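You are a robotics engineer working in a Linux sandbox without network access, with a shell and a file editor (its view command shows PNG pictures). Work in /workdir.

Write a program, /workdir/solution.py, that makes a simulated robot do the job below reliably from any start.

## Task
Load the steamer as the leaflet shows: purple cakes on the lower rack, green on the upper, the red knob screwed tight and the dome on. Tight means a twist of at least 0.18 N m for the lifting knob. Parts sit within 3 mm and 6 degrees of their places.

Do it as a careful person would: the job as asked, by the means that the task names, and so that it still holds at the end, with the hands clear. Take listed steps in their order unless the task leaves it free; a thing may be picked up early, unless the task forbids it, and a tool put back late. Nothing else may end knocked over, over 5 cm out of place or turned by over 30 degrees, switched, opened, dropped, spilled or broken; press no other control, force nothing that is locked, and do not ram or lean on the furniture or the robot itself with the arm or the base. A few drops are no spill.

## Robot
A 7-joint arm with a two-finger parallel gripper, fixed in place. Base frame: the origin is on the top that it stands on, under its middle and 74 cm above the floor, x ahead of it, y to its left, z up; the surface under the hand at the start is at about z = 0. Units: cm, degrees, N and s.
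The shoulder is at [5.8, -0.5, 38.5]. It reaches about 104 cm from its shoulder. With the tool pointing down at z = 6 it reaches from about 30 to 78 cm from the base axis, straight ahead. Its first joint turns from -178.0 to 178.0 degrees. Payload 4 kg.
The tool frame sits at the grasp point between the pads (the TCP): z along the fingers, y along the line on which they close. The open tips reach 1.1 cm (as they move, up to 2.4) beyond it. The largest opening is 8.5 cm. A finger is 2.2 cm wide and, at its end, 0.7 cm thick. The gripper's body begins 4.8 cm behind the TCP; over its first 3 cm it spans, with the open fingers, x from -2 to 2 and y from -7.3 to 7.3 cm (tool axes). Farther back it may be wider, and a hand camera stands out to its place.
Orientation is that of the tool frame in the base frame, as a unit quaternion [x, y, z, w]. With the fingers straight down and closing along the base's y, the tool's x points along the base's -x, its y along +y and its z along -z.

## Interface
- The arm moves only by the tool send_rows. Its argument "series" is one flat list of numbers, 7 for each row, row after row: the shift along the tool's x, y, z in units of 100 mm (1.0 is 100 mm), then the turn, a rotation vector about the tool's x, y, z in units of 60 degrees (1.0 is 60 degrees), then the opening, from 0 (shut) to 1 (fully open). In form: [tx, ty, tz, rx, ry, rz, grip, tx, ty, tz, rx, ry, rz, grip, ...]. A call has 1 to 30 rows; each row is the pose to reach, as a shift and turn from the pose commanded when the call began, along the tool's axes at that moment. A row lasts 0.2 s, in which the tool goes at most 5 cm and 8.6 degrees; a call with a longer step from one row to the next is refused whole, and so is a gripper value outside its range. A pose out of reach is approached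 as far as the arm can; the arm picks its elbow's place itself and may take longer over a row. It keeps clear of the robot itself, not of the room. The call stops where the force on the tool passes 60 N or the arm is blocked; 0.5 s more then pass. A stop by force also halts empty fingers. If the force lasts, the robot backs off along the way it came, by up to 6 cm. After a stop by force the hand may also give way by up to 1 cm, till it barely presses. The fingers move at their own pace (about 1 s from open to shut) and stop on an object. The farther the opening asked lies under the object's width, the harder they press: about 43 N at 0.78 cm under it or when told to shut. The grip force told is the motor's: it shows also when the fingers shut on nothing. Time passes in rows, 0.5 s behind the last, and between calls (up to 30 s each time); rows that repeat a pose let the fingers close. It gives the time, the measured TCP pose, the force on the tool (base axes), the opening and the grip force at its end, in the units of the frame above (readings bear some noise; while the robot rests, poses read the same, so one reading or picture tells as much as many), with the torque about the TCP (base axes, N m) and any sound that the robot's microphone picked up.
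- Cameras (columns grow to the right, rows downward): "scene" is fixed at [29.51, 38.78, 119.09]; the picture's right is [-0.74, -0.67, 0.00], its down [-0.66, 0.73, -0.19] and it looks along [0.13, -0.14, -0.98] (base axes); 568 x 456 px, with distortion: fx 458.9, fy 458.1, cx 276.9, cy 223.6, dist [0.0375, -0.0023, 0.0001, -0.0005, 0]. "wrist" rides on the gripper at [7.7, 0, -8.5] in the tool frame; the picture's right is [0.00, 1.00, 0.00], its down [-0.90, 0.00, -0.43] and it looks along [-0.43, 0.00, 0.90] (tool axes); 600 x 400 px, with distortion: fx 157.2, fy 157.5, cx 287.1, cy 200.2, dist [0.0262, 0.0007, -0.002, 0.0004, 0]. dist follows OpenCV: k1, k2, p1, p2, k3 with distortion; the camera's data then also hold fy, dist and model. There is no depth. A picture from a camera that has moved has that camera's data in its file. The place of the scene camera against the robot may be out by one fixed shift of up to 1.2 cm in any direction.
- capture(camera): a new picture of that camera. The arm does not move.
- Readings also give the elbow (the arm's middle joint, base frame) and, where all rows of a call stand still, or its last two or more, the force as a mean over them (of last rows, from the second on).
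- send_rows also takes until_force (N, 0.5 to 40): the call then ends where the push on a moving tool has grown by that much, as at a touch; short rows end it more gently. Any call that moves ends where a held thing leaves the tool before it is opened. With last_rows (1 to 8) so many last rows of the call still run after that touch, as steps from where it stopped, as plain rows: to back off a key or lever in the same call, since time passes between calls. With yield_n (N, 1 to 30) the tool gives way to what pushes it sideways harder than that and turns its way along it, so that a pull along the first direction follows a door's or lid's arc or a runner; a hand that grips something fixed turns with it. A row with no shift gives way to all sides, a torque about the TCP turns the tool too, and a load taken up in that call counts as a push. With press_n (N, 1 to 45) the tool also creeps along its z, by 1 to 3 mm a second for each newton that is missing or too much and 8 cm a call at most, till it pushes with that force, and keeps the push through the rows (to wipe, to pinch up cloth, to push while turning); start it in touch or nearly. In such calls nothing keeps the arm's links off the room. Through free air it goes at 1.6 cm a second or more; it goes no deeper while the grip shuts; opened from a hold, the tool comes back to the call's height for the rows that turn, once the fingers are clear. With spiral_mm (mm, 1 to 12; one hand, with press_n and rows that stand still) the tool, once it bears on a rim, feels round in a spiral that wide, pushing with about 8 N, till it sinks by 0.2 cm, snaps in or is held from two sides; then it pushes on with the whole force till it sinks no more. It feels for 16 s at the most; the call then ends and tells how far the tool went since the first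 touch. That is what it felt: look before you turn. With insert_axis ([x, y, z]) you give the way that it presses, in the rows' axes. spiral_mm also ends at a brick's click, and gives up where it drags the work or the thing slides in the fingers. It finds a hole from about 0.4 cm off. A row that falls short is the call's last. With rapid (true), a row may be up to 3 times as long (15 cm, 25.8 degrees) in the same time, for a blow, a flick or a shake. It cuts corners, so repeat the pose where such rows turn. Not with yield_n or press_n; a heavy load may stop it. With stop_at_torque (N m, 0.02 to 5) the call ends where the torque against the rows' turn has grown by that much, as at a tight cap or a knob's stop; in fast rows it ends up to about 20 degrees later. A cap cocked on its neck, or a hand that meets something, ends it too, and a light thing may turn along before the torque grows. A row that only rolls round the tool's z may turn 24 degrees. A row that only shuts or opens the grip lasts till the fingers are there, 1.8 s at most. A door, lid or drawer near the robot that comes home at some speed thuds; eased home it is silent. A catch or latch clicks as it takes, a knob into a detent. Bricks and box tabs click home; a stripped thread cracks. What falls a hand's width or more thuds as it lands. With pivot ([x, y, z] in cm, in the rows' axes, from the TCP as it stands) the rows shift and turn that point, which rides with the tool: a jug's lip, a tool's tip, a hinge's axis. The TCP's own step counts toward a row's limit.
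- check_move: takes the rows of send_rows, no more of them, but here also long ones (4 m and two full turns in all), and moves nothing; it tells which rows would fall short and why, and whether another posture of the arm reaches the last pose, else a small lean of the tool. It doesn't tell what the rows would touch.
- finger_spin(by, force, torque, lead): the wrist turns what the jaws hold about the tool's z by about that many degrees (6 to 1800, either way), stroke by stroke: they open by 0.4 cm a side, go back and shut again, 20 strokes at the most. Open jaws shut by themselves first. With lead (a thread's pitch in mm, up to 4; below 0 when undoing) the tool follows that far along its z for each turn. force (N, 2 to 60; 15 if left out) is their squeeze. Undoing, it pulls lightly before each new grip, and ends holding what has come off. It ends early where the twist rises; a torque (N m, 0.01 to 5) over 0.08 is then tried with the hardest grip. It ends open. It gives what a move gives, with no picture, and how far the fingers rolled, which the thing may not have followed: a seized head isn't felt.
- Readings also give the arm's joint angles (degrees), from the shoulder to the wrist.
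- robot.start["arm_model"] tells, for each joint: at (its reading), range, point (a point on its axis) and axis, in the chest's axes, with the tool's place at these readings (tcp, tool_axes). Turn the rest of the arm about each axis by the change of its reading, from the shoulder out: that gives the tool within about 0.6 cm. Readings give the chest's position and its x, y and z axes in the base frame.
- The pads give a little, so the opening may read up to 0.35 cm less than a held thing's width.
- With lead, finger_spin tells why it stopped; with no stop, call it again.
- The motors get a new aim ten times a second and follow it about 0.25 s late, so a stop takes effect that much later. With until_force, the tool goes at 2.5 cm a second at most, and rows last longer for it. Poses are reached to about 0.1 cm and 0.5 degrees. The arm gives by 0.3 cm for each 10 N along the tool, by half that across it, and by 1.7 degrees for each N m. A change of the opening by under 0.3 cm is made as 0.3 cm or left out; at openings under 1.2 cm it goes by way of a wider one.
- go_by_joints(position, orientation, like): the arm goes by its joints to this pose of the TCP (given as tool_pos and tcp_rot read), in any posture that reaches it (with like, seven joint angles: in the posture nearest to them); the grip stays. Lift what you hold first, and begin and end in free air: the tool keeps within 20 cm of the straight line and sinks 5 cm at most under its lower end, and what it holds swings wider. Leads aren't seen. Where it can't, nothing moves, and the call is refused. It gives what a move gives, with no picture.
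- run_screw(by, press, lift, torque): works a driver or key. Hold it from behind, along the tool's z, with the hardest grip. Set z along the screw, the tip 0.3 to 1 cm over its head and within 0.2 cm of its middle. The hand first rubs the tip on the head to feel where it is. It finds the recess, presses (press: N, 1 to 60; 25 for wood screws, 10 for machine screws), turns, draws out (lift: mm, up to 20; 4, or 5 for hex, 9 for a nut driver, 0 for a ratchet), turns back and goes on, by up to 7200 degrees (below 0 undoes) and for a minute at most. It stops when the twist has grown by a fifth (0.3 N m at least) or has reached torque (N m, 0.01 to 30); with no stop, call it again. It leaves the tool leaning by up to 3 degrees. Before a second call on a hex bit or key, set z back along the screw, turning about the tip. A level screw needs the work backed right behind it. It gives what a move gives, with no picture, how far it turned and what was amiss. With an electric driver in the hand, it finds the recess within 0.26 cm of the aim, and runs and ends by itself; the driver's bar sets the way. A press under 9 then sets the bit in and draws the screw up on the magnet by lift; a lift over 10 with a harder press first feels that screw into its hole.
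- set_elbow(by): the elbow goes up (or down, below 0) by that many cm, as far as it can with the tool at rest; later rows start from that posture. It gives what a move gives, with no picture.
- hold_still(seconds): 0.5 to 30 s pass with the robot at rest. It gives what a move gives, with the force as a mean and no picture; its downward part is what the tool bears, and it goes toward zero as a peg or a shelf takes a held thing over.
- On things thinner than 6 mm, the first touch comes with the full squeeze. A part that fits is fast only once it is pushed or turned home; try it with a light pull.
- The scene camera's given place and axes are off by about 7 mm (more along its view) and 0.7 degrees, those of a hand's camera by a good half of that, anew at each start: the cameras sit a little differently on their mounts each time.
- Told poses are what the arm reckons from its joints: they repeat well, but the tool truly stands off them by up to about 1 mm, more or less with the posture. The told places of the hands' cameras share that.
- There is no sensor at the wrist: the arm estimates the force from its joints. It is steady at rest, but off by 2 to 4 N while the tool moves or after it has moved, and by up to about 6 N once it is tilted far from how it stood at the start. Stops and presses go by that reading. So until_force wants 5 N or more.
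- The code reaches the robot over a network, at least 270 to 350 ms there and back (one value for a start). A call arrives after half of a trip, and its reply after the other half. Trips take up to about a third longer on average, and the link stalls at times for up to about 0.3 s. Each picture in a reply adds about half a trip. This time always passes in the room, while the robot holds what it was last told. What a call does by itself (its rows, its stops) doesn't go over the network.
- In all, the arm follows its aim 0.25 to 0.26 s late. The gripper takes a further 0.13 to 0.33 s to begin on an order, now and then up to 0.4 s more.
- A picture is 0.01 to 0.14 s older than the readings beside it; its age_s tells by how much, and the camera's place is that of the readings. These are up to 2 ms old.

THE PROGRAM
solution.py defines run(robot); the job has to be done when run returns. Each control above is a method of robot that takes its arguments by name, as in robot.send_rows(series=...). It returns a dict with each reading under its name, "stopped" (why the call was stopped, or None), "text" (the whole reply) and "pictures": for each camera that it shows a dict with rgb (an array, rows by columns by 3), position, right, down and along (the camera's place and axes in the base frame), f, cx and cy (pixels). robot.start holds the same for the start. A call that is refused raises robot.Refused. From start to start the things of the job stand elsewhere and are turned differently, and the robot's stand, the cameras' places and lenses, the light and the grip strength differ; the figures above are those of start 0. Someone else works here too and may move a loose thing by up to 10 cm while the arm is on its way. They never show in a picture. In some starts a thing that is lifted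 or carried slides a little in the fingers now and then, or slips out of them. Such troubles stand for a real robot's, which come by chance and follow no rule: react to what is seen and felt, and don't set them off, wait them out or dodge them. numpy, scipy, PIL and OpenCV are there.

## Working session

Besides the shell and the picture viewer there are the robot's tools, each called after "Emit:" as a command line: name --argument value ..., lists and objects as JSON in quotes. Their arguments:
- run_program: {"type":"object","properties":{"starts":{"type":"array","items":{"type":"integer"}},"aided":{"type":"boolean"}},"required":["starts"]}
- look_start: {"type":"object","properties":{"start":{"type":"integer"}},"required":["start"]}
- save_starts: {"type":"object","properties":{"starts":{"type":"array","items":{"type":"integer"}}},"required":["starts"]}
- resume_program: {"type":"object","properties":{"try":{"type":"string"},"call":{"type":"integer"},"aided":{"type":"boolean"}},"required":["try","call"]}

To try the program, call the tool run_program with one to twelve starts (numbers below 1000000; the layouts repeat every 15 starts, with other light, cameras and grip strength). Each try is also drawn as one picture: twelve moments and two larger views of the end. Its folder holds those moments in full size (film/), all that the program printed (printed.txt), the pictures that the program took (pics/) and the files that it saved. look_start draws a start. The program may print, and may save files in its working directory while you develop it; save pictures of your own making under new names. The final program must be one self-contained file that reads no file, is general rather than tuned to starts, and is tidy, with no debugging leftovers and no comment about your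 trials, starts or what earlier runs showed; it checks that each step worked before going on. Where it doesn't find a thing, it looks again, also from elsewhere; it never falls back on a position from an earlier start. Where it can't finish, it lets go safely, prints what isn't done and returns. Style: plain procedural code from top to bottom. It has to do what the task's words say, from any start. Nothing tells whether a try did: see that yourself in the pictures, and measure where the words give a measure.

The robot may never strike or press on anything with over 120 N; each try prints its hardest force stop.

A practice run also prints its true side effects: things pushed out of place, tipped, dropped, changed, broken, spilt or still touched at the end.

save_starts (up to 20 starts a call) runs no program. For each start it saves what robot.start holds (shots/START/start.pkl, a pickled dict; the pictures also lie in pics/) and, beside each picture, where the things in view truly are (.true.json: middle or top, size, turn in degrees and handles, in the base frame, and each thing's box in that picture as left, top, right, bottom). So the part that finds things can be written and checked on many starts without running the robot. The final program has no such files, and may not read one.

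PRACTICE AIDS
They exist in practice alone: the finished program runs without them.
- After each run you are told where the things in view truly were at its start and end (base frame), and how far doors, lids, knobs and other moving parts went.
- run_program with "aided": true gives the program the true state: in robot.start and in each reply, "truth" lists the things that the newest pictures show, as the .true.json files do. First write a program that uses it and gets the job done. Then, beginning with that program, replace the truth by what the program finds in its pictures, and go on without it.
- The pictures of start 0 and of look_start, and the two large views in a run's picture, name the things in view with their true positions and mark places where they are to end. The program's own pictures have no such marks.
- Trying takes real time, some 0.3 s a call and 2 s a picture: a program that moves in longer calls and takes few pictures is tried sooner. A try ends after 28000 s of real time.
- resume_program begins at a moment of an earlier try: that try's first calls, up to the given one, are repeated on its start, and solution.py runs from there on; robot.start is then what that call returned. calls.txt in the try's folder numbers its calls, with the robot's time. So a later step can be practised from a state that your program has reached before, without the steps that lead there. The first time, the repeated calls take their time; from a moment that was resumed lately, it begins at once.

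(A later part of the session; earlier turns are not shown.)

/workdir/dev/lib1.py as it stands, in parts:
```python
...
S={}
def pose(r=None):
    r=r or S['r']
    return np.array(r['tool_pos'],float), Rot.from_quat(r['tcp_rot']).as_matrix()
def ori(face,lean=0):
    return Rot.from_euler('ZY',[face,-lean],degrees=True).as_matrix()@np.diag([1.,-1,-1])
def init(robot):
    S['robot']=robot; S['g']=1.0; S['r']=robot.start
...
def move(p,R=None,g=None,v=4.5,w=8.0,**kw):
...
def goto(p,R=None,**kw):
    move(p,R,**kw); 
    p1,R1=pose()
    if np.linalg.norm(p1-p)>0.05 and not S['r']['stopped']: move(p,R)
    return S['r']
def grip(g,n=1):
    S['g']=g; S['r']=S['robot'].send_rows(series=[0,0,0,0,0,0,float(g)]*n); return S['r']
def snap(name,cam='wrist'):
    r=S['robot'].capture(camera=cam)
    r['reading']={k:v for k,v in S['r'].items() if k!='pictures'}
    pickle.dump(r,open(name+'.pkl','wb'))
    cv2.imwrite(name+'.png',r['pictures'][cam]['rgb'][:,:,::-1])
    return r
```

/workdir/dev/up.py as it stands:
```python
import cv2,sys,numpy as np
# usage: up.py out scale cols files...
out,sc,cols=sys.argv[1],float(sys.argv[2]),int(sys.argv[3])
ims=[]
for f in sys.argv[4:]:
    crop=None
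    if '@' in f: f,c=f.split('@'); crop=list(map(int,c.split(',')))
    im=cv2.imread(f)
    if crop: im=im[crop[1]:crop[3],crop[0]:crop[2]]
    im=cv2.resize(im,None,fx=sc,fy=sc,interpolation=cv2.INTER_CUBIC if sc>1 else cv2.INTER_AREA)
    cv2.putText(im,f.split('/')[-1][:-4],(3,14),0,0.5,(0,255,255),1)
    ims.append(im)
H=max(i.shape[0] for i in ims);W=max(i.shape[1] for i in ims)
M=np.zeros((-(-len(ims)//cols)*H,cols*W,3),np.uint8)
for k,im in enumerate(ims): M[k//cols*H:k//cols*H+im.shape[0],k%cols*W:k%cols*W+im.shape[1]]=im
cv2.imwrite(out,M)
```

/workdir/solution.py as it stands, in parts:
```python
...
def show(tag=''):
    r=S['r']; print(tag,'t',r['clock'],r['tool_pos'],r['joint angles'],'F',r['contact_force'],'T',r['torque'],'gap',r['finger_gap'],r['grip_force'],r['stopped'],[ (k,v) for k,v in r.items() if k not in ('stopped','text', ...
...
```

View /workdir/dev/leafp.png

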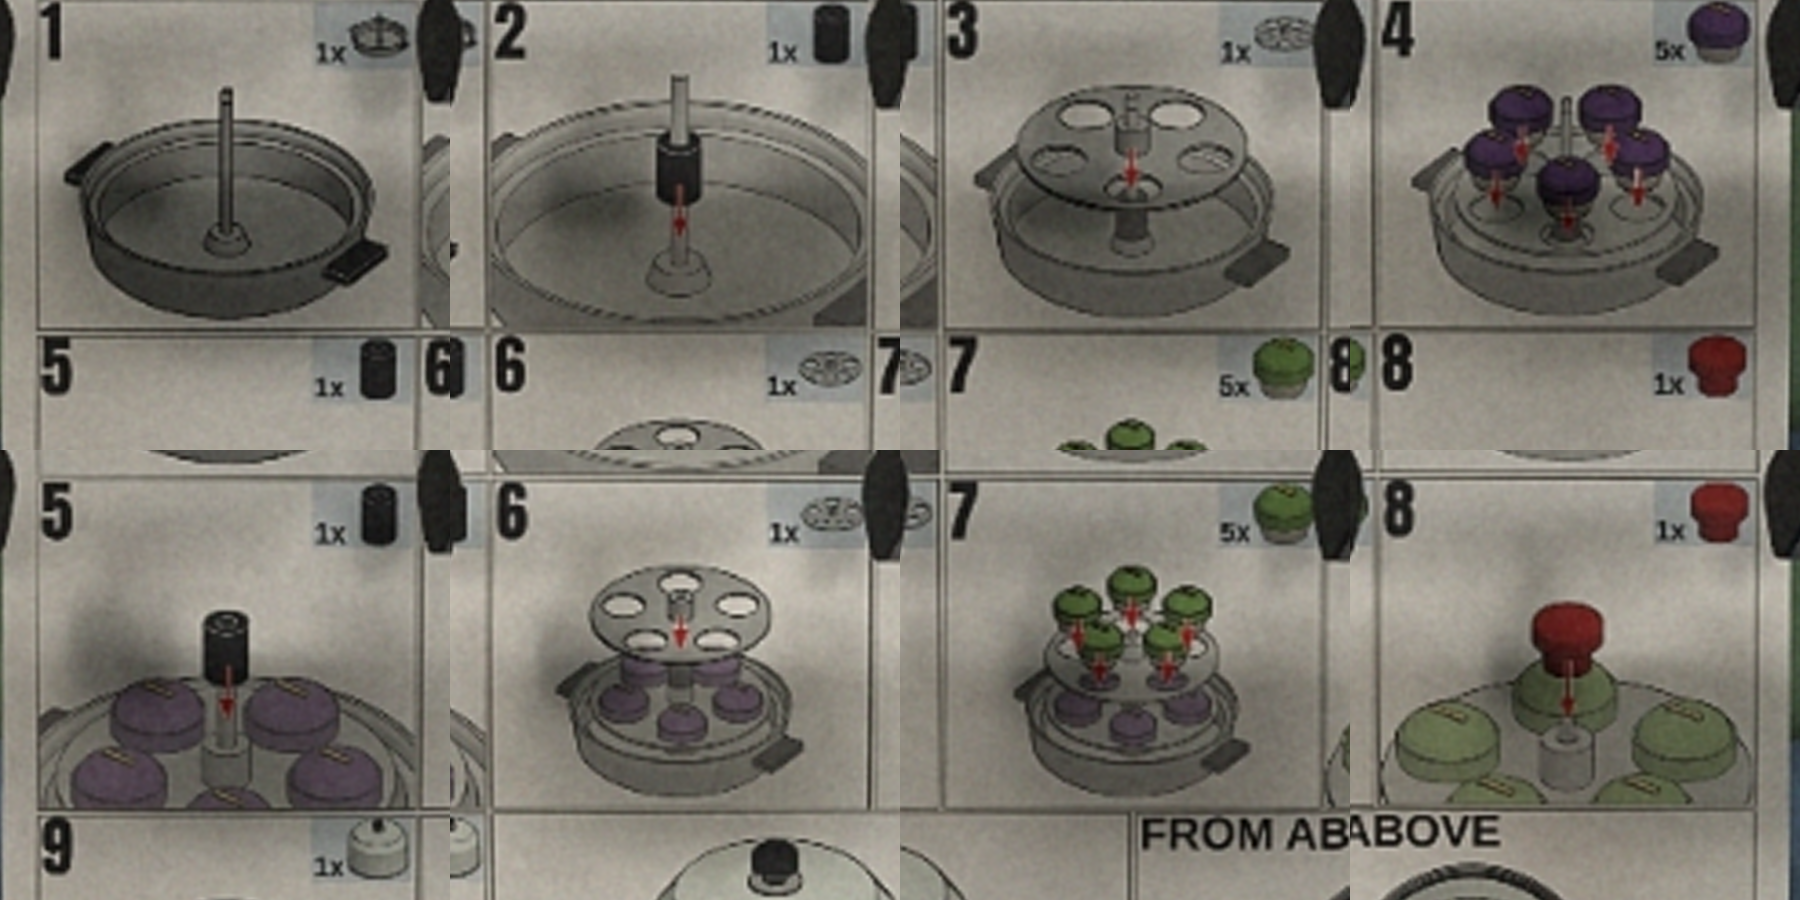

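View /workdir/dev/layp.png

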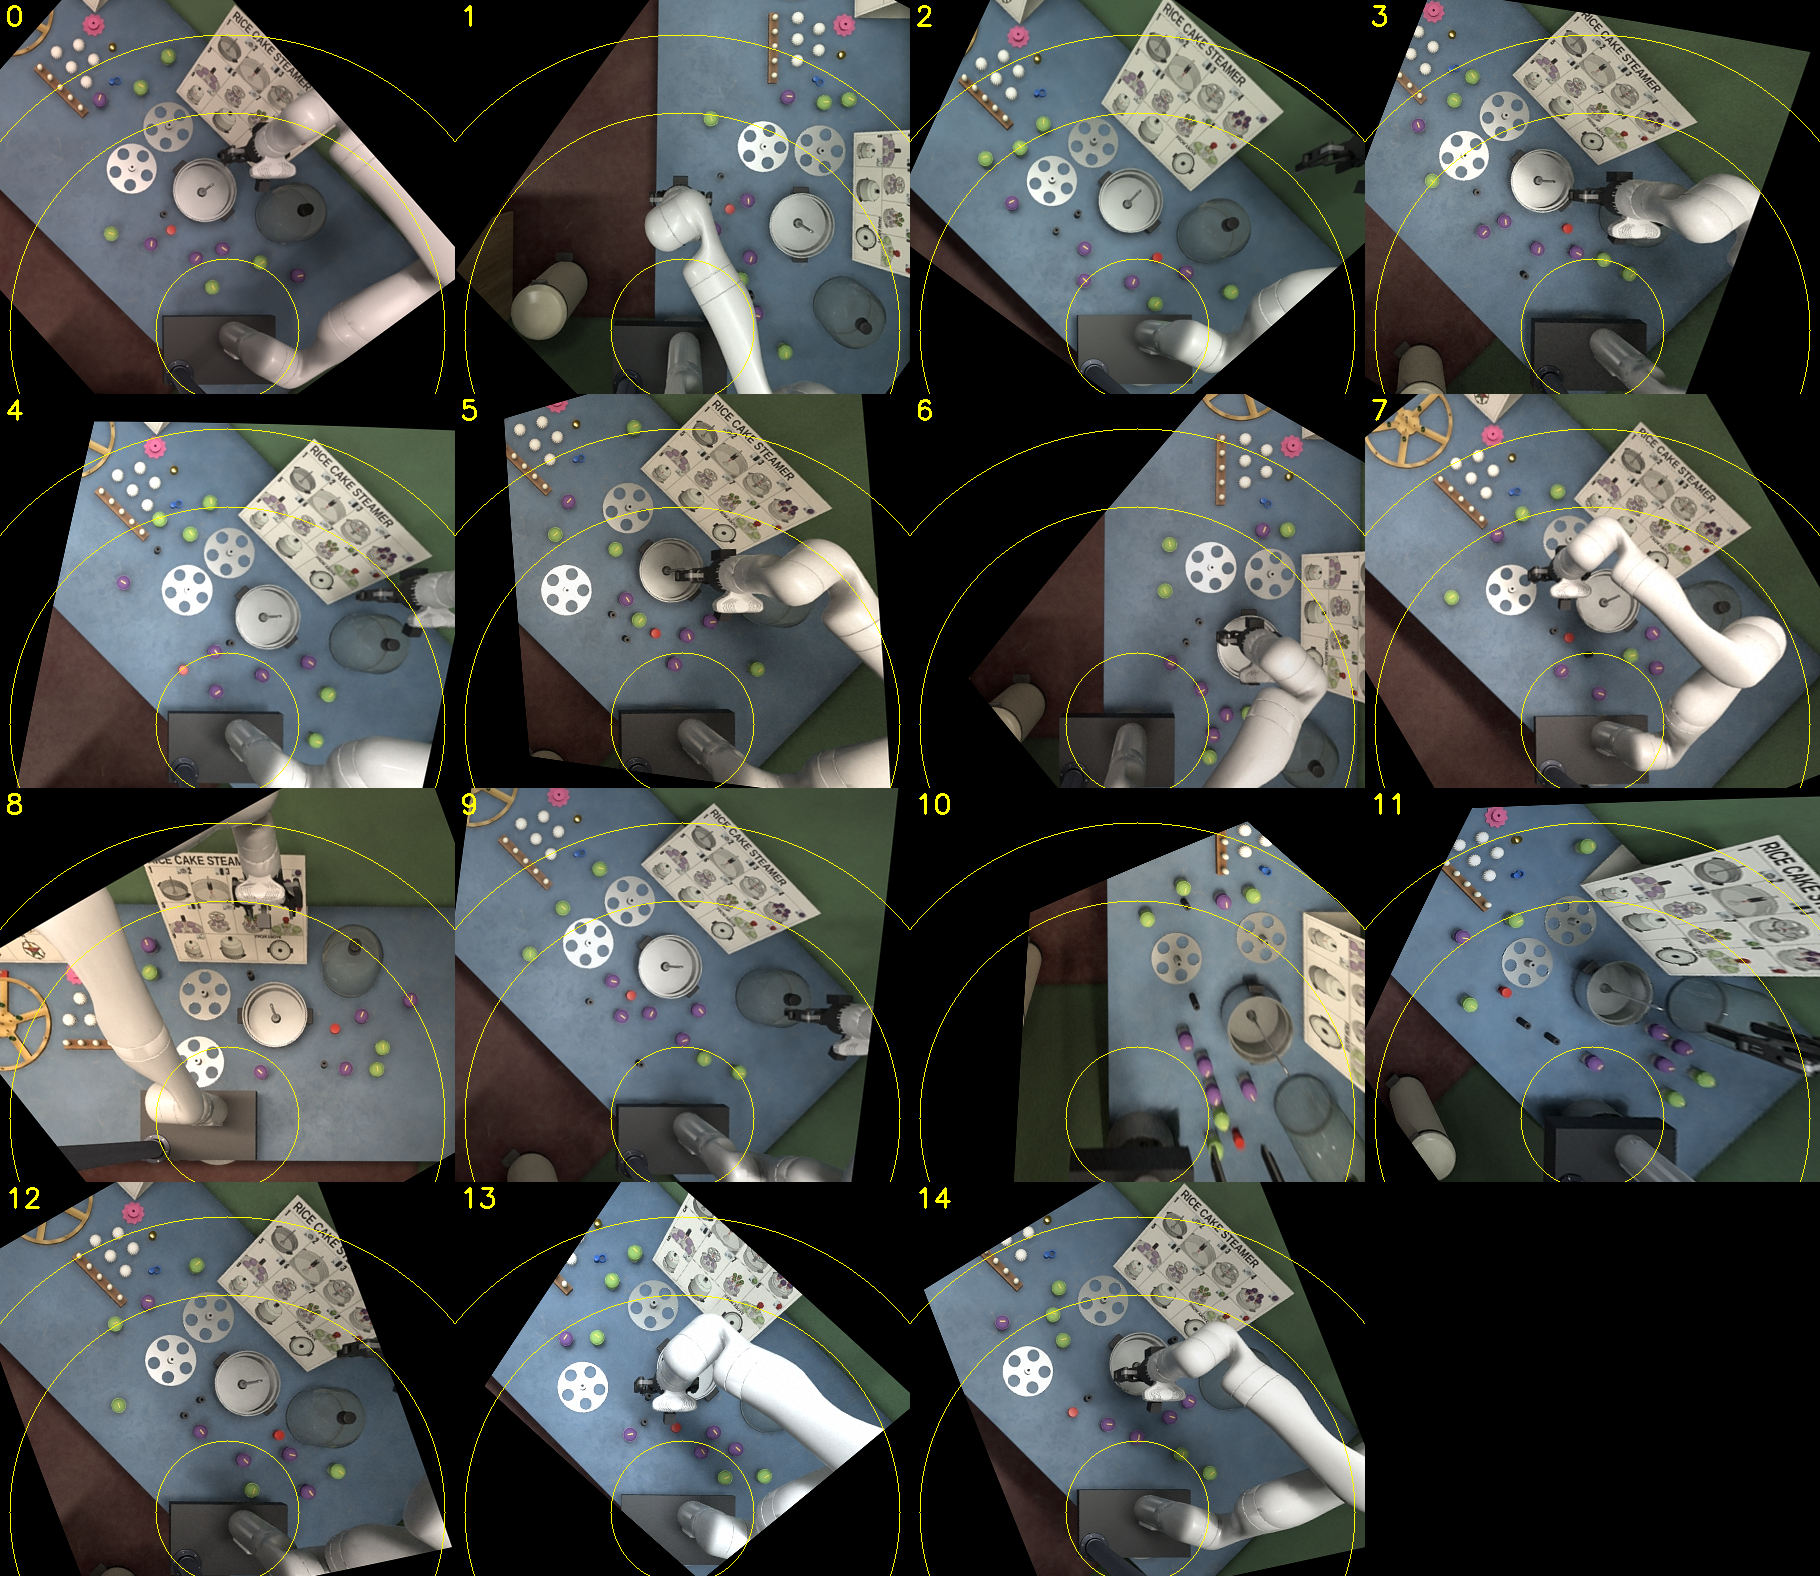

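```bash
cd /workdir; cat dev/lib1.py > solution.py; cat >> solution.py <<'E'
def at(c,z): return np.array([c[0],c[1],z],float)
def hv(a): return np.array([np.cos(np.radians(a)),np.sin(np.radians(a)),0])
PAN=np.array([52.30,7.24]); PY=-135
def find(name,c,z=14,face=30):
    p,_=pose(); move(at(p,max(p[2],21))); move(at(c,21),ori(face)); move(at(c,z))
    r=S['robot'].capture(camera='wrist')
    T=[t for t in r['truth']['things'] if name in t['name']] if isinstance(r['truth'],dict) else [t for t in r['truth'] if name in t['name']]
    t=min(T,key=lambda t:np.hypot(t['centre'][0]-c[0],t['centre'][1]-c[1]))
    return np.array(t['centre'][:2])+[-0.04,0.1],t['yaw']
def say(tag):
    r=S['r']; print(tag,r['tool_pos'],'F',r['contact_force'],'T',r['torque'],r['finger_gap'],r['grip_force'],r['stopped'],[l for l in r['text'].split('\n') if ':' not in l or l.split(':')[0] not in ('clock','tool_pos','tcp_rot','contact_force','torque','finger_gap','grip_force','joint angles','elbow','chest position','chest axes',"joints allow a turn about the tool's z of",'mean force','truth')])
def pick(c,face,z,gopen,gshut,tag):
    move(at(c,12),ori(face),g=gopen/8.5); goto(at(c,z+1.5)); snap(tag+'_pre'); goto(at(c,z)); grip(gshut/8.5); say(tag+' grip'); snap(tag+'_held'); move(at(c,21)); snap(tag+'_up')
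def run(robot):
    init(robot)
    c,_=find('spacer',(44.9,20.1))
    pick(c,30,4.2,4.5,1.6,'sp1')
    for off in [(.3,0),(.2,0),(.1,0),(0,.2),(0,.1),(-.2,0),(-.1,0),(0,-.2),(0,-.1),(0,0)]:
        q=at(PAN,0)+off[0]*hv(30)+off[1]*hv(120)
        move(at(q,19.5),ori(30)); goto(at(q,18.2)); say(('over',off))
        move(at(q,16.4),v=.2,until_force=6); say('  down')
        if off==(0,0): break
        p,_=pose(); move(at(p,19.5))
    snap('sp1_on')
    move(at(PAN,9.3),v=.5,until_force=6); say('low'); snap('sp1_low')
    grip(3.5/8.5); say('open'); snap('sp1_open'); move(at(PAN,21)); snap('sp1_done')
    c,y=find('rack',(60.5,30.6))
    d=(PY-y+36)%72-36
    pick(c,30,3.4,4.5,1.6,'r1')
    move(at(PAN,19),ori(30+d)); goto(at(PAN,17.4)); say('over'); snap('r1_over')
    move(at(PAN,15.6),v=.2,until_force=6); say('  down')
    if S['r']['stopped']:
        S['r']=robot.send_rows(series=[0,0,0,0,0,0,S['g']]*3,press_n=8,spiral_mm=4); say('spiral')
    p,_=pose()
    move(at(p,9.3),v=.5,until_force=6); say('low'); snap('r1_low')
    grip(3.5/8.5); say('open'); snap('r1_open'); move(at(PAN,21)); snap('r1_done')
    for k,c in enumerate([(35.0,24.5),(30.2,9.6),(33.2,.7),(24.3,-24.3)]):
        c,y=find('purple',c,face=0)
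        pick(c,0,3.45,7,4.2,'p%d'%k)
        a=PY+90+72*k; h=at(PAN,0)+5.6*hv(a); f=(a+90)%180-90
        move(at(h,21),ori(f)); goto(at(h,10.5)); say('over'); snap('p%d_over'%k)
        move(at(h,7.3),v=.3,until_force=6); say('down'); snap('p%d_low'%k)
        grip(5.6/8.5); say('open'); move(at(h,21)); snap('p%d_done'%k)
    c,_=find('spacer',(64.9,0.6),z=21,face=135)
    move(at(c,21),ori(135-180))
    pick(c,-45,4.2,4.5,1.6,'sp2')
    move(at(PAN,21),ori(-45)); goto(at(PAN,18.2)); say('over')
    move(at(PAN,16.4),v=.2,until_force=6); say('  down')
    if S['r']['stopped']:
        S['r']=robot.send_rows(series=[0,0,0,0,0,0,S['g']]*3,press_n=8,spiral_mm=4); say('spiral')
    p,_=pose()
    move(at(p,10.5),v=.3,until_force=6); say('low'); snap('sp2_low')
    grip(3.5/8.5); say('open'); move(at(PAN,21)); snap('sp2_done')
    c,y=find('rack',(74.5,18.3),face=45)
    d=(PY+36-y+36)%72-36
    pick(c,45,3.4,4.5,1.6,'r2')
    move(at(PAN,19),ori(45+d)); goto(at(PAN,17.4)); say('over'); snap('r2_over')
    move(at(PAN,15.6),v=.2,until_force=6); say('  down')
    if S['r']['stopped']:
        S['r']=robot.send_rows(series=[0,0,0,0,0,0,S['g']]*3,press_n=8,spiral_mm=4); say('spiral')
    p,_=pose()
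    move(at(p,12.8),v=.3,until_force=6); say('low'); snap('r2_low')
    grip(3.5/8.5); say('open'); move(at(PAN,21)); snap('r2_done')
    for k,c in enumerate([(38.4,37.6),(28.6,-11.7)]):
        c,y=find('green',c,face=0)
        pick(c,0,3.45,7,4.2,'g%d'%k)
        a=PY+90+36+72*k; h=at(PAN,0)+5.6*hv(a); f=(a+90)%180-90
        move(at(h,21),ori(f)); goto(at(h,15.5)); say('over'); snap('g%d_over'%k)
        move(at(h,12.6),v=.3,until_force=6); say('down'); snap('g%d_low'%k)
        grip(5.6/8.5); say('open'); move(at(h,21)); snap('g%d_done'%k)
    c,y=find('knob',(39.5,17.8),face=30)
    pick(c,30,3.6,5,2.7,'k')
    move(at(PAN,21),ori(30)); goto(at(PAN,17.6)); say('over'); snap('k_over')
    move(at(PAN,15.6),v=.1,until_force=6); say('  down'); snap('k_low')
E
```

```text
(no output)
```

Emit:
run_program --starts '[0]' --aided true

```text
start 0: the program ran to its end; ended at 391 s after 296 calls; force stops 0; side effects: steamer knob is still touched; picture: runs/007_start0/film.png
truly, at the start (base frame, cm): spacer tube middle [44.9, 20.1, 1.6], turned 22.0 degrees; steaming rack middle [60.5, 30.6, 1.2], turned -132.0 degrees; purple cake cup middle [35.0, 24.5, 1.9], turned 173.0 degrees; purple cake cup middle [30.2, 9.6, 1.9], turned -36.0 degrees; purple cake cup middle [82.8, 41.2, 1.9], turned 161.0 degrees; purple cake cup middle [33.2, 0.7, 1.9], turned 55.0 degrees; purple cake cup middle [24.3, -24.3, 1.9], turned 102.0 degrees; spacer tube middle [64.9, 0.6, 1.6], turned 74.0 degrees; steaming rack middle [74.5, 18.3, 1.2], turned -135.0 degrees; green cake cup middle [38.4, 37.6, 1.9], turned 73.0 degrees; green cake cup middle [97.1, 18.4, 1.9], turned 28.0 degrees; green cake cup middle [20.6, 4.3, 1.9], turned -157.0 degrees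; green cake cup middle [28.6, -11.7, 1.9], turned -52.0 degrees; green cake cup middle [86.7, 27.6, 1.9], turned 59.0 degrees; glass dome middle [44.5, -20.6, 7.6], turned -130.0 degrees; lifting knob middle [39.5, 17.8, 1.2], turned -143.0 degrees
truly, at the end (base frame, cm): steaming rack middle [52.3, 7.2, 5.9], turned -135.0 degrees; purple cake cup middle [82.8, 41.2, 1.9], turned 161.0 degrees; purple cake cup middle [51.5, 12.6, 5.3], turned -25.0 degrees; purple cake cup middle [46.8, 8.0, 5.3], turned 92.0 degrees; steaming rack middle [52.4, 7.1, 11.3], turned -171.0 degrees; green cake cup middle [57.9, 6.3, 10.6], turned 65.0 degrees; green cake cup middle [97.1, 18.4, 1.9], turned 28.0 degrees; green cake cup middle [20.6, 4.3, 1.9], turned -157.0 degrees; green cake cup middle [54.9, 12.1, 10.6], turned 11.0 degrees; green cake cup middle [86.7, 27.6, 1.9], turned 59.0 degrees; glass dome middle [44.5, -20.6, 7.6], turned -130.0 degrees; lifting knob middle [52.3, 7.1, 14.3], turned -142.0 degrees; steamer pan middle [52.3, 7.1, 6.7], turned -135.0 degrees; leaflet middle [78.3, -6.1, 13.3], turned -135.0 degrees
rs again, or is held from two sides; the commanded pose is now the measured one']
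low [52.16, 7.16, 16.61] F [0.5, -0.3, -0.3] T [0.2, 0.07, -0.12] 2.15 25.1 stopped in row 3: the force on the tool changed by as much as was asked; the commanded pose now lies on the row's line, as far along as the tool got ["stopped in row 3: the force on the tool changed by as much as was asked; the commanded pose now lies on the row's line, as far along as the tool got"]
open [52.15, 7.16, 16.61] F [0.5, -0.3, -0.6] T [0.2, 0.08, -0.14] 3.48 0.1 None []
r2 grip [74.44, 18.37, 3.39] F [0.0, -1.1, 0.3] T [0.33, 0.11, -0.1] 2.41 42.4 None []
over [52.28, 7.15, 17.45] F [0.7, -0.7, -0.9] T [0.1, 0.14, -0.14] 2.41 41.5 None []
  down [52.34, 7.27, 15.8] F [-0.1, -1.7, 3.7] T [0.26, 0.18, -0.19] 2.41 41.6 None []
low [52.33, 7.27, 15.8] F [0.5, -1.5, 0.8] T [0.24, 0.22, -0.2] 2.41 41.4 stopped in row 2: the force on the tool changed by as much as was asked; the commanded pose now lies on the row's line, as far along as the tool got ["stopped in row 2: the force on the tool changed by as much as was asked; the commanded pose now lies on the row's line, as far along as the tool got"]
open [52.33, 7.28, 15.8] F [0.8, -1.0, 0.4] T [0.23, 0.2, -0.18] 3.51 0.1 None []
g0 grip [38.29, 37.71, 3.52] F [0.1, -0.2, 0.5] T [0.11, 0.01, -0.08] 4.67 16.6 None []
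over [57.72, 6.37, 15.48] F [0.9, -1.0, -0.1] T [0.29, 0.18, -0.24] 4.67 16.5 None []
down [57.86, 6.36, 12.6] F [0.6, -0.6, -0.1] T [0.27, 0.15, -0.11] 4.67 16.4 None []
open [57.86, 6.36, 12.61] F [0.5, -0.6, 0.2] T [0.27, 0.12, -0.12] 5.63 0.0 None []
g1 grip [28.56, -11.6, 3.5] F [0.1, 0.3, 0.0] T [0.09, -0.01, -0.18] 4.64 21.5 None []
over [54.88, 12.2, 15.49] F [1.1, -0.7, 0.3] T [0.19, 0.1, -0.14] 4.64 20.8 None []
down [54.86, 12.21, 12.62] F [0.2, 0.3, -0.3] T [0.06, 0.02, -0.08] 4.64 20.5 None []
open [54.87, 12.2, 12.65] F [0.3, 0.5, -0.1] T [0.04, 0.05, -0.07] 5.6 0.0 None []
k grip [39.46, 17.87, 3.59] F [1.4, -0.4, 0.1] T [0.23, 0.29, -0.15] 3.16 16.5 None []
over [52.27, 7.28, 17.56] F [0.1, 0.0, -1.0] T [0.2, -0.04, -0.17] 3.16 16.5 None []
  down [52.28, 7.16, 16.73] F [0.6, -0.4, -0.3] T [0.19, 0.13, -0.15] 3.16 16.7 stopped in row 13: the force on the tool changed by as much as was asked; the commanded pose now lies on the row's line, as far along as the tool got ["stopped in row 13: the force on the tool changed by as much as was asked; the commanded pose now lies on the row's line, as far along as the tool got"]
```

```bash
cd /workdir; cut -c1-330 runs/007_start0/printed.txt | sed 's/\["stopped in.*//; s/the force on the tool changed.*//' | head -75
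```

```text
sp1 grip [44.88, 20.22, 4.15] F [0.6, -0.5, -0.1] T [0.13, 0.14, -0.12] 2.15 24.4 None []
('over', (0.3, 0)) [52.61, 7.36, 18.21] F [0.1, 0.6, -0.3] T [0.03, 0.07, -0.2] 2.15 24.9 None []
  down [52.6, 7.4, 17.55] F [0.5, -0.2, 0.7] T [0.13, 0.28, -0.1] 2.15 25.1 stopped in row 7: 
('over', (0.2, 0)) [52.5, 7.24, 18.15] F [0.3, -0.9, -0.5] T [0.3, 0.06, -0.2] 2.15 24.4 None []
  down [52.49, 7.37, 17.54] F [1.0, -1.1, 0.5] T [0.2, 0.09, -0.1] 2.15 25.0 stopped in row 5: 
('over', (0.1, 0)) [52.39, 7.3, 18.26] F [-0.1, -0.7, 0.1] T [0.26, -0.03, -0.09] 2.15 24.5 None []
  down [52.37, 7.3, 16.55] F [0.6, -0.4, 3.3] T [0.07, 0.12, -0.08] 2.15 25.1 None []
('over', (0, 0.2)) [52.26, 7.35, 18.24] F [0.9, -0.5, -0.1] T [0.18, 0.23, -0.17] 2.15 24.5 None []
  down [52.23, 7.41, 17.55] F [-0.2, -0.2, 0.5] T [0.21, 0.16, -0.13] 2.15 23.7 stopped in row 7: 
('over', (0, 0.1)) [52.31, 7.37, 18.24] F [-0.5, -0.5, 0.1] T [0.21, 0.04, -0.15] 2.15 25.1 None []
  down [52.26, 7.26, 16.55] F [1.3, -1.6, 1.9] T [0.19, 0.02, -0.16] 2.15 24.9 stopped in row 10: 
('over', (-0.2, 0)) [52.14, 7.09, 18.13] F [0.6, 0.2, 0.5] T [0.09, -0.02, -0.05] 2.15 24.4 None []
  down [52.17, 7.19, 17.54] F [-1.0, -0.5, 0.7] T [0.16, -0.12, -0.18] 2.15 24.7 stopped in row 6: 
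('over', (-0.1, 0)) [52.19, 7.08, 18.27] F [1.3, -0.9, -1.2] T [0.09, 0.19, -0.19] 2.15 24.3 None []
  down [52.27, 7.24, 16.55] F [0.7, -1.5, 3.2] T [0.1, -0.04, -0.19] 2.15 24.4 None []
('over', (0, -0.2)) [52.41, 6.95, 18.17] F [0.8, 1.2, 0.6] T [-0.09, 0.17, -0.08] 2.15 25.2 None []
  down [52.39, 7.1, 17.53] F [0.4, -0.8, 0.4] T [0.24, 0.22, -0.08] 2.15 24.4 stopped in row 6: 
('over', (0, -0.1)) [52.41, 7.19, 18.2] F [1.7, 0.8, 0.5] T [0.03, 0.27, -0.18] 2.15 25.0 None []
  down [52.34, 7.16, 16.58] F [-0.4, -0.7, 2.2] T [0.23, 0.06, -0.1] 2.15 24.9 None []
('over', (0, 0)) [52.3, 7.27, 18.2] F [1.4, -0.3, -0.3] T [0.16, 0.25, -0.08] 2.15 24.5 None []
  down [52.31, 7.19, 16.41] F [1.4, -0.5, 0.6] T [0.15, 0.12, -0.16] 2.15 24.8 None []
low [52.33, 7.26, 9.29] F [0.9, -0.3, -0.5] T [-0.03, -0.02, -0.02] 2.15 24.6 None []
open [52.34, 7.25, 9.31] F [0.0, 0.2, -0.4] T [0.04, -0.05, -0.03] 3.48 0.0 None []
r1 grip [60.4, 30.68, 3.41] F [1.2, -1.0, 0.1] T [0.32, 0.13, -0.08] 2.23 25.1 None []
over [52.39, 7.25, 17.45] F [0.7, 0.4, -0.6] T [0.03, 0.11, -0.12] 2.23 25.7 None []
  down [52.31, 7.18, 15.55] F [0.8, -0.3, -1.0] T [0.08, 0.12, -0.18] 2.23 25.6 None []
low [52.26, 7.17, 9.25] F [1.5, -0.8, -1.5] T [0.13, 0.24, -0.14] 2.23 25.7 None []
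open [52.26, 7.16, 9.33] F [1.2, -0.9, -0.2] T [0.13, 0.22, -0.11] 3.48 0.1 None []
p0 grip [35.04, 24.59, 3.52] F [-0.3, -1.0, 0.0] T [0.16, -0.09, -0.12] 4.64 16.5 None []
over [56.16, 3.3, 10.51] F [-0.4, -0.8, -1.5] T [0.25, -0.05, -0.11] 4.64 16.5 None []
down [56.25, 3.33, 7.36] F [1.3, -0.7, 0.0] T [0.19, 0.15, -0.07] 4.64 16.4 None []
open [56.25, 3.33, 7.36] F [1.1, -0.7, 0.4] T [0.21, 0.16, -0.1] 5.6 0.0 None []
p1 grip [30.17, 9.76, 3.55] F [0.6, 0.4, 0.2] T [0.04, 0.17, -0.02] 4.64 21.0 None []
over [57.21, 9.75, 10.48] F [0.6, -0.3, -1.5] T [0.17, 0.11, -0.15] 4.64 20.9 None []
down [57.3, 9.79, 7.29] F [0.2, -0.7, -0.7] T [0.18, 0.08, -0.12] 4.64 20.3 None []
open [57.31, 9.8, 7.27] F [0.5, -0.8, -0.5] T [0.18, 0.14, -0.11] 5.6 0.0 None []
p2 grip [33.12, 0.79, 3.44] F [0.9, 0.6, 0.1] T [-0.05, 0.25, -0.17] 4.61 16.5 None []
over [51.46, 12.8, 10.53] F [-0.4, 0.4, 0.2] T [0.03, -0.1, -0.23] 4.61 16.2 None []
down [51.4, 12.75, 7.27] F [0.2, -0.4, 0.3] T [0.18, -0.01, -0.14] 4.61 16.2 None []
open [51.4, 12.76, 7.29] F [0.0, -1.2, 1.1] T [0.31, 0.02, -0.16] 5.6 0.1 None []
p3 grip [24.24, -24.19, 3.45] F [0.3, -0.2, 0.3] T [0.18, 0.1, -0.06] 4.61 16.8 None []
over [46.77, 8.08, 10.55] F [0.5, -0.3, 0.4] T [0.12, 0.1, -0.1] 4.61 21.1 None []
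down [46.74, 8.12, 7.26] F [0.8, -0.4, -0.4] T [0.12, 0.08, -0.05] 4.61 21.0 None []
open [46.75, 8.13, 7.29] F [0.7, -0.4, 0.0] T [0.1, 0.08, -0.05] 5.57 0.1 None []
sp2 grip [64.81, 0.67, 4.2] F [0.7, 0.1, 0.1] T [0.01, 0.17, -0.14] 2.15 25.2 None []
over [52.39, 7.23, 18.18] F [0.3, -1.3, -0.8] T [0.34, 0.09, -0.23] 2.15 25.4 None []
  down [52.38, 7.25, 17.61] F [0.8, 0.1, 0.9] T [0.16, 0.25, -0.21] 2.15 25.4 stopped in row 6: 
spiral [52.15, 7.16, 16.61] F [0.6, -0.2, 1.0] T [0.22, 0.05, -0.13] 2.15 24.7 stopped in row 3: it sank and bears again, or is held from two sides; the commanded pose is now the measured one ['the tool went since the first touch: [-0.23, -0.09, -1.0]', 'stopped in row 3: it sank and bears again, or is held from two sides; the c
low [52.16, 7.16, 16.61] F [0.5, -0.3, -0.3] T [0.2, 0.07, -0.12] 2.15 25.1 stopped in row 3: 
open [52.15, 7.16, 16.61] F [0.5, -0.3, -0.6] T [0.2, 0.08, -0.14] 3.48 0.1 None []
r2 grip [74.44, 18.37, 3.39] F [0.0, -1.1, 0.3] T [0.33, 0.11, -0.1] 2.41 42.4 None []
over [52.28, 7.15, 17.45] F [0.7, -0.7, -0.9] T [0.1, 0.14, -0.14] 2.41 41.5 None []
  down [52.34, 7.27, 15.8] F [-0.1, -1.7, 3.7] T [0.26, 0.18, -0.19] 2.41 41.6 None []
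low [52.33, 7.27, 15.8] F [0.5, -1.5, 0.8] T [0.24, 0.22, -0.2] 2.41 41.4 stopped in row 2: 
open [52.33, 7.28, 15.8] F [0.8, -1.0, 0.4] T [0.23, 0.2, -0.18] 3.51 0.1 None []
g0 grip [38.29, 37.71, 3.52] F [0.1, -0.2, 0.5] T [0.11, 0.01, -0.08] 4.67 16.6 None []
over [57.72, 6.37, 15.48] F [0.9, -1.0, -0.1] T [0.29, 0.18, -0.24] 4.67 16.5 None []
down [57.86, 6.36, 12.6] F [0.6, -0.6, -0.1] T [0.27, 0.15, -0.11] 4.67 16.4 None []
open [57.86, 6.36, 12.61] F [0.5, -0.6, 0.2] T [0.27, 0.12, -0.12] 5.63 0.0 None []
g1 grip [28.56, -11.6, 3.5] F [0.1, 0.3, 0.0] T [0.09, -0.01, -0.18] 4.64 21.5 None []
over [54.88, 12.2, 15.49] F [1.1, -0.7, 0.3] T [0.19, 0.1, -0.14] 4.64 20.8 None []
down [54.86, 12.21, 12.62] F [0.2, 0.3, -0.3] T [0.06, 0.02, -0.08] 4.64 20.5 None []
open [54.87, 12.2, 12.65] F [0.3, 0.5, -0.1] T [0.04, 0.05, -0.07] 5.6 0.0 None []
k grip [39.46, 17.87, 3.59] F [1.4, -0.4, 0.1] T [0.23, 0.29, -0.15] 3.16 16.5 None []
over [52.27, 7.28, 17.56] F [0.1, 0.0, -1.0] T [0.2, -0.04, -0.17] 3.16 16.5 None []
  down [52.28, 7.16, 16.73] F [0.6, -0.4, -0.3] T [0.19, 0.13, -0.15] 3.16 16.7 stopped in row 13: 
```

View /workdir/runs/007_start0/film.png

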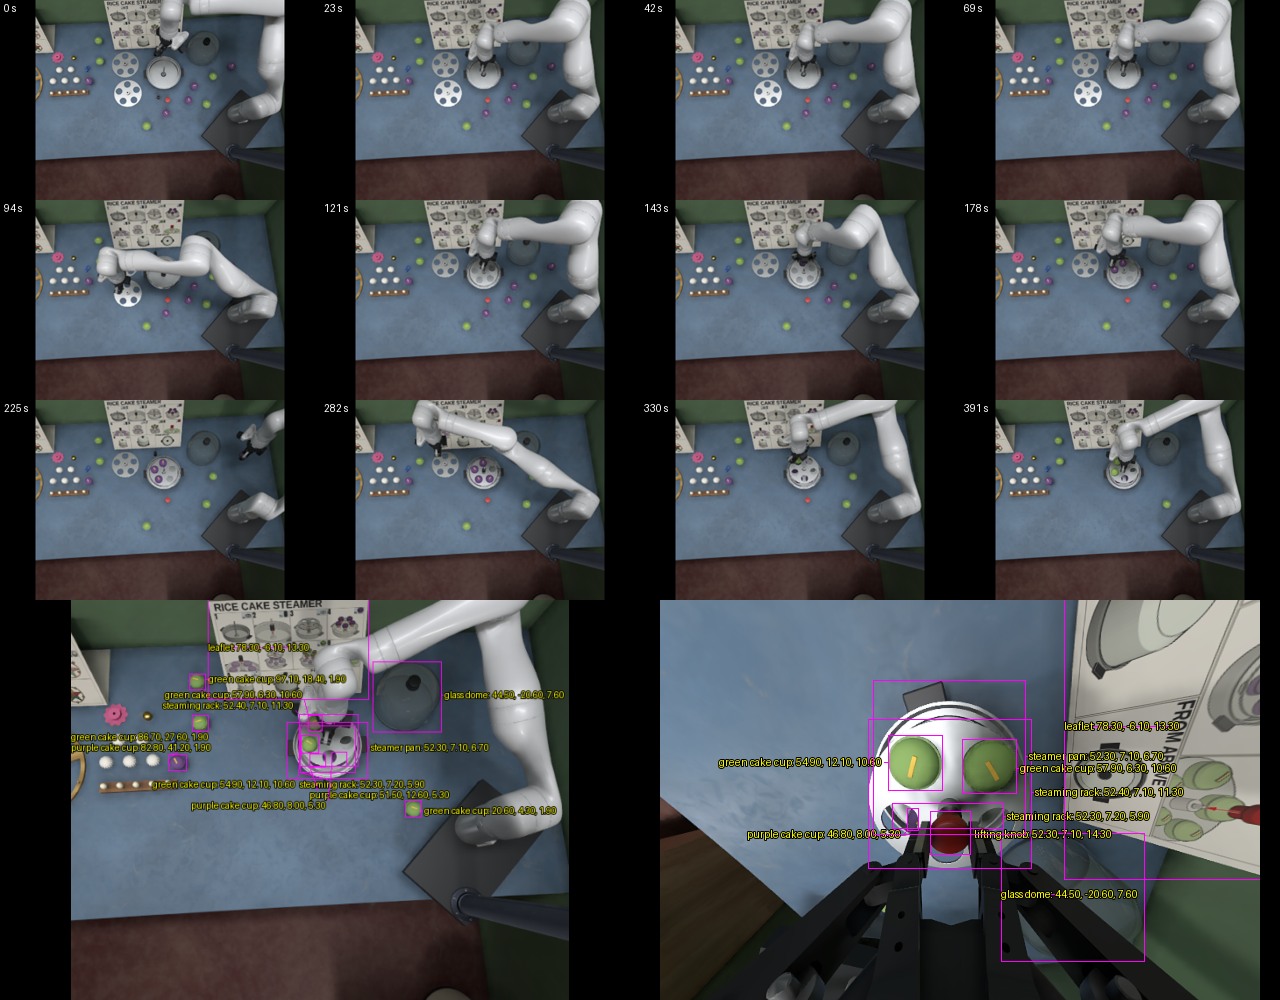

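```bash
cd /workdir; cp solution.py dev/t1.py; python3 - <<'E'
s=open('dev/t1.py').read()
s=s[:s.index('def run(robot)')]
s+='''
def tr(tag,cam='wrist'):
    r=snap(tag,cam); T=r['truth']['things'] if isinstance(r['truth'],dict) else r['truth']
    print('   ',[(t['name'][:9],t['centre'],t['yaw'],t['tilt']) for t in T if any(k in t['name'] for k in('knob','rack','pan','dome')) and np.hypot(t['centre'][0]-52.3,t['centre'][1]-7.1)<3])
def run(robot):
    init(robot); S['g']=2.7/8.5
    S['r']=robot.hold_still(seconds=0.5); show()
    rows=[]
    for k in range(1,9): rows+=[0,0,0,0,0,k*20/60,S['g']]
    S['r']=robot.send_rows(series=rows,press_n=5,stop_at_torque=0.15); say('turn'); show(); tr('k1')
    for i in range(4):
        S['r']=robot.finger_spin(by=720,force=15,torque=0.3,lead=1.25); say('spin'); print(S['r']['text']); tr('k2_%d'%i)
        if S['r']['stopped']: break
    p,R=pose(); move(at(p,24),g=1); tr('k3')
    c,y=find('dome',(44.5,-20.6),z=21,face=-30)
    move(at(c,21),ori(-30),g=.7); goto(at(c,15.2)); grip(2.8/8.5); say('dome grip'); snap('d_held'); move(at(c,15.2+16.5),v=1.5); say('up'); snap('d_up')
    move(at(PAN,15.2+16.5),ori(0),v=2); goto(at(PAN,22)); say('over'); tr('d_over')
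    move(at(PAN,17.5),v=.3,until_force=6); say('down'); tr('d_low')
    grip(.7); move(at(PAN,28)); tr('d_done'); move(at(PAN+[-15,25],35)); tr('end','scene')
'''
open('solution.py','w').write(s)
E
```

```text
(no output)
```

Emit:
resume_program --try "007_start0" --call 296 --aided true

```text
start 0: the program ran to its end; ended at 618 s after 32 calls; force stops 0; side effects: none; picture: runs/008_start0/film.png
truly, at the start (base frame, cm): spacer tube middle [44.9, 20.1, 1.6], turned 22.0 degrees; steaming rack middle [60.5, 30.6, 1.2], turned -132.0 degrees; purple cake cup middle [35.0, 24.5, 1.9], turned 173.0 degrees; purple cake cup middle [30.2, 9.6, 1.9], turned -36.0 degrees; purple cake cup middle [82.8, 41.2, 1.9], turned 161.0 degrees; purple cake cup middle [33.2, 0.7, 1.9], turned 55.0 degrees; purple cake cup middle [24.3, -24.3, 1.9], turned 102.0 degrees; spacer tube middle [64.9, 0.6, 1.6], turned 74.0 degrees; steaming rack middle [74.5, 18.3, 1.2], turned -135.0 degrees; green cake cup middle [38.4, 37.6, 1.9], turned 73.0 degrees; green cake cup middle [97.1, 18.4, 1.9], turned 28.0 degrees; green cake cup middle [20.6, 4.3, 1.9], turned -157.0 degrees; green cake cup middle [28.6, -11.7, 1.9], turned -52.0 degrees; green cake cup middle [86.7, 27.6, 1.9], turned 59.0 degrees; glass dome middle [44.5, -20.6, 7.6], turned -130.0 degrees; lifting knob middle [39.5, 17.8, 1.2], turned -143.0 degrees
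truly, at the end (base frame, cm): steaming rack middle [52.4, 7.2, 5.8], turned -134.0 degrees; purple cake cup middle [82.8, 41.2, 1.9], turned 161.0 degrees; purple cake cup middle [51.4, 12.6, 5.3], turned -25.0 degrees; purple cake cup middle [46.8, 8.0, 5.3], turned 93.0 degrees; steaming rack middle [52.4, 7.1, 11.2], turned -171.0 degrees; green cake cup middle [57.9, 6.3, 10.7], turned 65.0 degrees; green cake cup middle [97.1, 18.4, 1.9], turned 28.0 degrees; green cake cup middle [20.6, 4.3, 1.9], turned -157.0 degrees; green cake cup middle [54.9, 12.1, 10.7], turned 11.0 degrees; green cake cup middle [86.7, 27.6, 1.9], turned 59.0 degrees; glass dome middle [52.4, 7.1, 11.0], turned -101.0 degrees; lifting knob middle [52.3, 7.1, 13.6], turned -155.0 degrees; steamer pan middle [52.3, 7.1, 6.7], turned -135.0 degrees
52.3, 7.2, 5.9], -134.0, 0), ('steaming ', [52.4, 7.1, 11.3], -170.0, 4), ('lifting k', [52.3, 7.1, 13.8], 172.0, 0)]
spin [52.32, 7.15, 16.23] F [0.0, 0.6, -0.7] T [-0.04, 0.05, -0.18] 4.73 0.1 the twist at the wrist rose to the torque asked for ['fingers rolled: 681.0', 'strokes: 6', 'stopped: the twist at the wrist rose to the torque asked for']
clock: 584.4
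tool_pos: [52.32, 7.15, 16.23]
tcp_rot: [-0.616, 0.787, 0.005, 0.004]
contact_force: [0.0, 0.6, -0.7]
mean force: [0.08, 0.62, -0.71]
torque: [-0.04, 0.05, -0.18]
finger_gap: 4.73
grip_force: 0.1
joint angles: [26.3, 41.1, 28.1, 101.5, -27.5, 44.3, -87.9]
elbow: [31.29, 11.81, 70.01]
chest position: [-0.01, 0.01, 38.48]
chest axes: [[1.0, 0.0, 0.0], [0.0, 1.0, 0.0], [0.0, 0.0, 1.0]]
fingers rolled: 681.0
strokes: 6
stopped: the twist at the wrist rose to the torque asked for
    [('steaming ', [52.3, 7.2, 5.8], -134.0, 0), ('steaming ', [52.4, 7.1, 11.2], -171.0, 0), ('lifting k', [52.3, 7.1, 13.6], -155.0, 0)]
    [('steaming ', [52.3, 7.2, 5.8], -134.0, 0), ('steaming ', [52.4, 7.1, 11.2], -171.0, 0), ('lifting k', [52.3, 7.1, 13.6], -155.0, 0)]
dome grip [44.47, -20.5, 15.24] F [2.0, 0.6, 0.6] T [-0.18, 0.3, 0.04] 3.51 33.8 None []
up [44.51, -20.48, 31.76] F [0.1, -0.4, -4.1] T [0.09, 0.12, -0.17] 3.51 33.4 None []
over [52.36, 7.28, 22.05] F [0.4, -0.3, -3.7] T [0.15, 0.18, -0.1] 3.51 33.9 None []
    [('steaming ', [52.3, 7.2, 5.8], -134.0, 0), ('steaming ', [52.4, 7.1, 11.2], -171.0, 0), ('glass dom', [52.4, 7.1, 14.4], -101.0, 0), ('lifting k', [52.3, 7.1, 13.6], -155.0, 0)]
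down [52.29, 7.21, 18.59] F [-0.4, -0.2, -2.8] T [0.23, 0.12, -0.21] 3.51 33.1 stopped in row 15: the force on the tool changed by as much as was asked; the commanded pose now lies on the row's line, as far along as the tool got ["stopped in row 15: the force on the tool changed by as much as was asked; the commanded pose now lies on the row's line, as far along as the tool got"]
    [('steaming ', [52.4, 7.2, 5.8], -134.0, 0), ('steaming ', [52.4, 7.1, 11.2], -171.0, 0), ('glass dom', [52.4, 7.1, 11.0], -101.0, 0), ('lifting k', [52.3, 7.1, 13.6], -155.0, 0)]
    [('steaming ', [52.4, 7.2, 5.8], -134.0, 0), ('steaming ', [52.4, 7.1, 11.2], -171.0, 0), ('glass dom', [52.4, 7.1, 11.0], -101.0, 0), ('lifting k', [52.3, 7.1, 13.6], -155.0, 0)]
    [('steaming ', [52.4, 7.2, 5.8], -134.0, 0), ('steaming ', [52.4, 7.1, 11.2], -171.0, 0), ('glass dom', [52.4, 7.1, 11.0], -101.0, 0), ('steamer p', [52.3, 7.1, 6.7], -135.0, 0)]
```

```bash
cd /workdir; cut -c1-300 runs/008_start0/printed.txt | grep -v '^chest\|^elbow\|^tcp_rot\|^finger_gap\|^grip_f\|^contact' | head -40; tail -34 runs/008_start0/calls.txt | head -12; D=runs/007_start0; E=runs/008_start0; python3 dev/up.py dev/a.png 1.5 4 $D/sp1_pre.png@140,60,440,290 $D/sp1_held.png@140,60,440,290 $D/sp1_up.png@140,60,440,290 $D/sp1_low.png@140,60,440,290 $D/sp1_done.png@140,60,440,290 $D/r1_held.png@140,60,440,290 $D/r1_over.png@140,60,440,290 $D/r1_done.png@140,60,440,290 $D/p3_held.png@140,60,440,290 $D/p3_over.png@140,60,440,290 $D/p3_done.png@140,60,440,290 $D/r2_held.png@140,60,440,290 $D/k_up.png@140,60,440,290 $E/d_held.png@140,60,440,290 $E/d_over.png@140,60,440,290 $E/d_done.png@140,60,440,290
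```

```text
 t 391.9 [52.3, 7.17, 16.73] [-29.2, 63.8, -72.6, 98.8, 65.1, 70.6, -31.3] F [-0.8, -1.9, 0.5] T [0.22, 0.14, -0.16] gap 3.16 16.7 None [('mean force', [0.01, -1.31, 0.17])]
turn [52.31, 7.16, 16.72] F [0.2, -2.3, 0.2] T [0.22, 0.16, -0.07] 3.16 16.2 stopped in row 3: the torque grew by the amount asked; the commanded pose is now the measured one ['stopped in row 3: the torque grew by the amount asked; the commanded pose is now the measured one']
 t 394.5 [52.31, 7.16, 16.72] [-26.4, 57.2, -62.9, 98.9, 57.6, 62.6, -71.8] F [0.2, -2.3, 0.2] T [0.22, 0.16, -0.07] gap 3.16 16.2 stopped in row 3: the torque grew by the amount asked; the commanded pose is now the measured one [('stopped in row 3', 'the torque grew by the amount asked; the command
    [('steaming ', [52.3, 7.2, 5.9], -135.0, 0), ('steaming ', [52.4, 7.1, 11.3], -171.0, 3), ('lifting k', [52.3, 7.1, 14.3], 172.0, 0)]
spin [52.31, 7.24, 16.49] F [-0.5, -1.6, -0.3] T [0.4, -0.02, -0.12] 4.73 0.1 None ['fingers rolled: 720.0', 'strokes: 5']
clock: 448.2
tool_pos: [52.31, 7.24, 16.49]
mean force: [-0.61, -1.63, -0.19]
torque: [0.4, -0.02, -0.12]
joint angles: [39.1, 46.9, 48.8, 101.5, -43.3, 52.6, -166.7]
fingers rolled: 720.0
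strokes: 5
    [('steaming ', [52.3, 7.2, 5.9], -134.0, 0), ('steaming ', [52.4, 7.1, 11.3], -170.0, 4), ('lifting k', [52.3, 7.1, 14.1], 173.0, 0)]
spin [52.33, 7.21, 16.41] F [0.8, 0.8, 0.3] T [0.04, 0.13, -0.1] 4.73 0.1 None ['fingers rolled: 720.0', 'strokes: 5']
clock: 510.3
tool_pos: [52.33, 7.21, 16.41]
mean force: [0.76, -0.32, 0.42]
torque: [0.04, 0.13, -0.1]
joint angles: [39.3, 47.5, 50.5, 101.9, -46.2, 53.7, -164.0]
fingers rolled: 720.0
strokes: 5
    [('steaming ', [52.3, 7.2, 5.9], -134.0, 0), ('steaming ', [52.4, 7.1, 11.3], -170.0, 4), ('lifting k', [52.3, 7.1, 13.8], 172.0, 0)]
spin [52.32, 7.15, 16.23] F [0.0, 0.6, -0.7] T [-0.04, 0.05, -0.18] 4.73 0.1 the twist at the wrist rose to the torque asked for ['fingers rolled: 681.0', 'strokes: 6', 'stopped: the twist at the wrist rose to the torque asked for']
clock: 584.4
tool_pos: [52.32, 7.15, 16.23]
mean force: [0.08, 0.62, -0.71]
torque: [-0.04, 0.05, -0.18]
joint angles: [26.3, 41.1, 28.1, 101.5, -27.5, 44.3, -87.9]
fingers rolled: 681.0
strokes: 6
stopped: the twist at the wrist rose to the torque asked for
    [('steaming ', [52.3, 7.2, 5.8], -134.0, 0), ('steaming ', [52.4, 7.1, 11.2], -171.0, 0), ('lifting k', [52.3, 7.1, 13.6], -155.0, 0)]
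    [('steaming ', [52.3, 7.2, 5.8], -134.0, 0), ('steaming ', [52.4, 7.1, 11.2], -171.0, 0), ('lifting k', [52.3, 7.1, 13.6], -155.0, 0)]
dome grip [44.47, -20.5, 15.24] F [2.0, 0.6, 0.6] T [-0.18, 0.3, 0.04] 3.51 33.8 None []
up [44.51, -20.48, 31.76] F [0.1, -0.4, -4.1] T [0.09, 0.12, -0.17] 3.51 33.4 None []
over [52.36, 7.28, 22.05] F [0.4, -0.3, -3.7] T [0.15, 0.18, -0.1] 3.51 33.9 None []
    [('steaming ', [52.3, 7.2, 5.8], -134.0, 0), ('steaming ', [52.4, 7.1, 11.2], -171.0, 0), ('glass dom', [52.4, 7.1, 14.4], -101.0, 0), ('lifting k', [52.3, 7.1, 13.6], -155.0, 0)]
down [52.29, 7.21, 18.59] F [-0.4, -0.2, -2.8] T [0.23, 0.12, -0.21] 3.51 33.1 stopped in row 15: the force on the tool changed by as much as was asked; the commanded pose now lies on the row's line, as far along as the tool got ["stopped in row 15: the force on the tool changed by as much as was as
    [('steaming ', [52.4, 7.2, 5.8], -134.0, 0), ('steaming ', [52.4, 7.1, 11.2], -171.0, 0), ('glass dom', [52.4, 7.1, 11.0], -101.0, 0), ('lifting k', [52.3, 7.1, 13.6], -155.0, 0)]
    [('steaming ', [52.4, 7.2, 5.8], -134.0, 0), ('steaming ', [52.4, 7.1, 11.2], -171.0, 0), ('glass dom', [52.4, 7.1, 11.0], -101.0, 0), ('lifting k', [52.3, 7.1, 13.6], -155.0, 0)]
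295 390.1 s send_rows
296 390.4 s capture
297 391.9 s hold_still
298 394.5 s send_rows
299 394.8 s capture
300 448.2 s finger_spin
301 448.5 s capture
302 510.3 s finger_spin
303 510.6 s capture
304 584.4 s finger_spin
305 584.7 s capture
306 586.2 s send_rows
```

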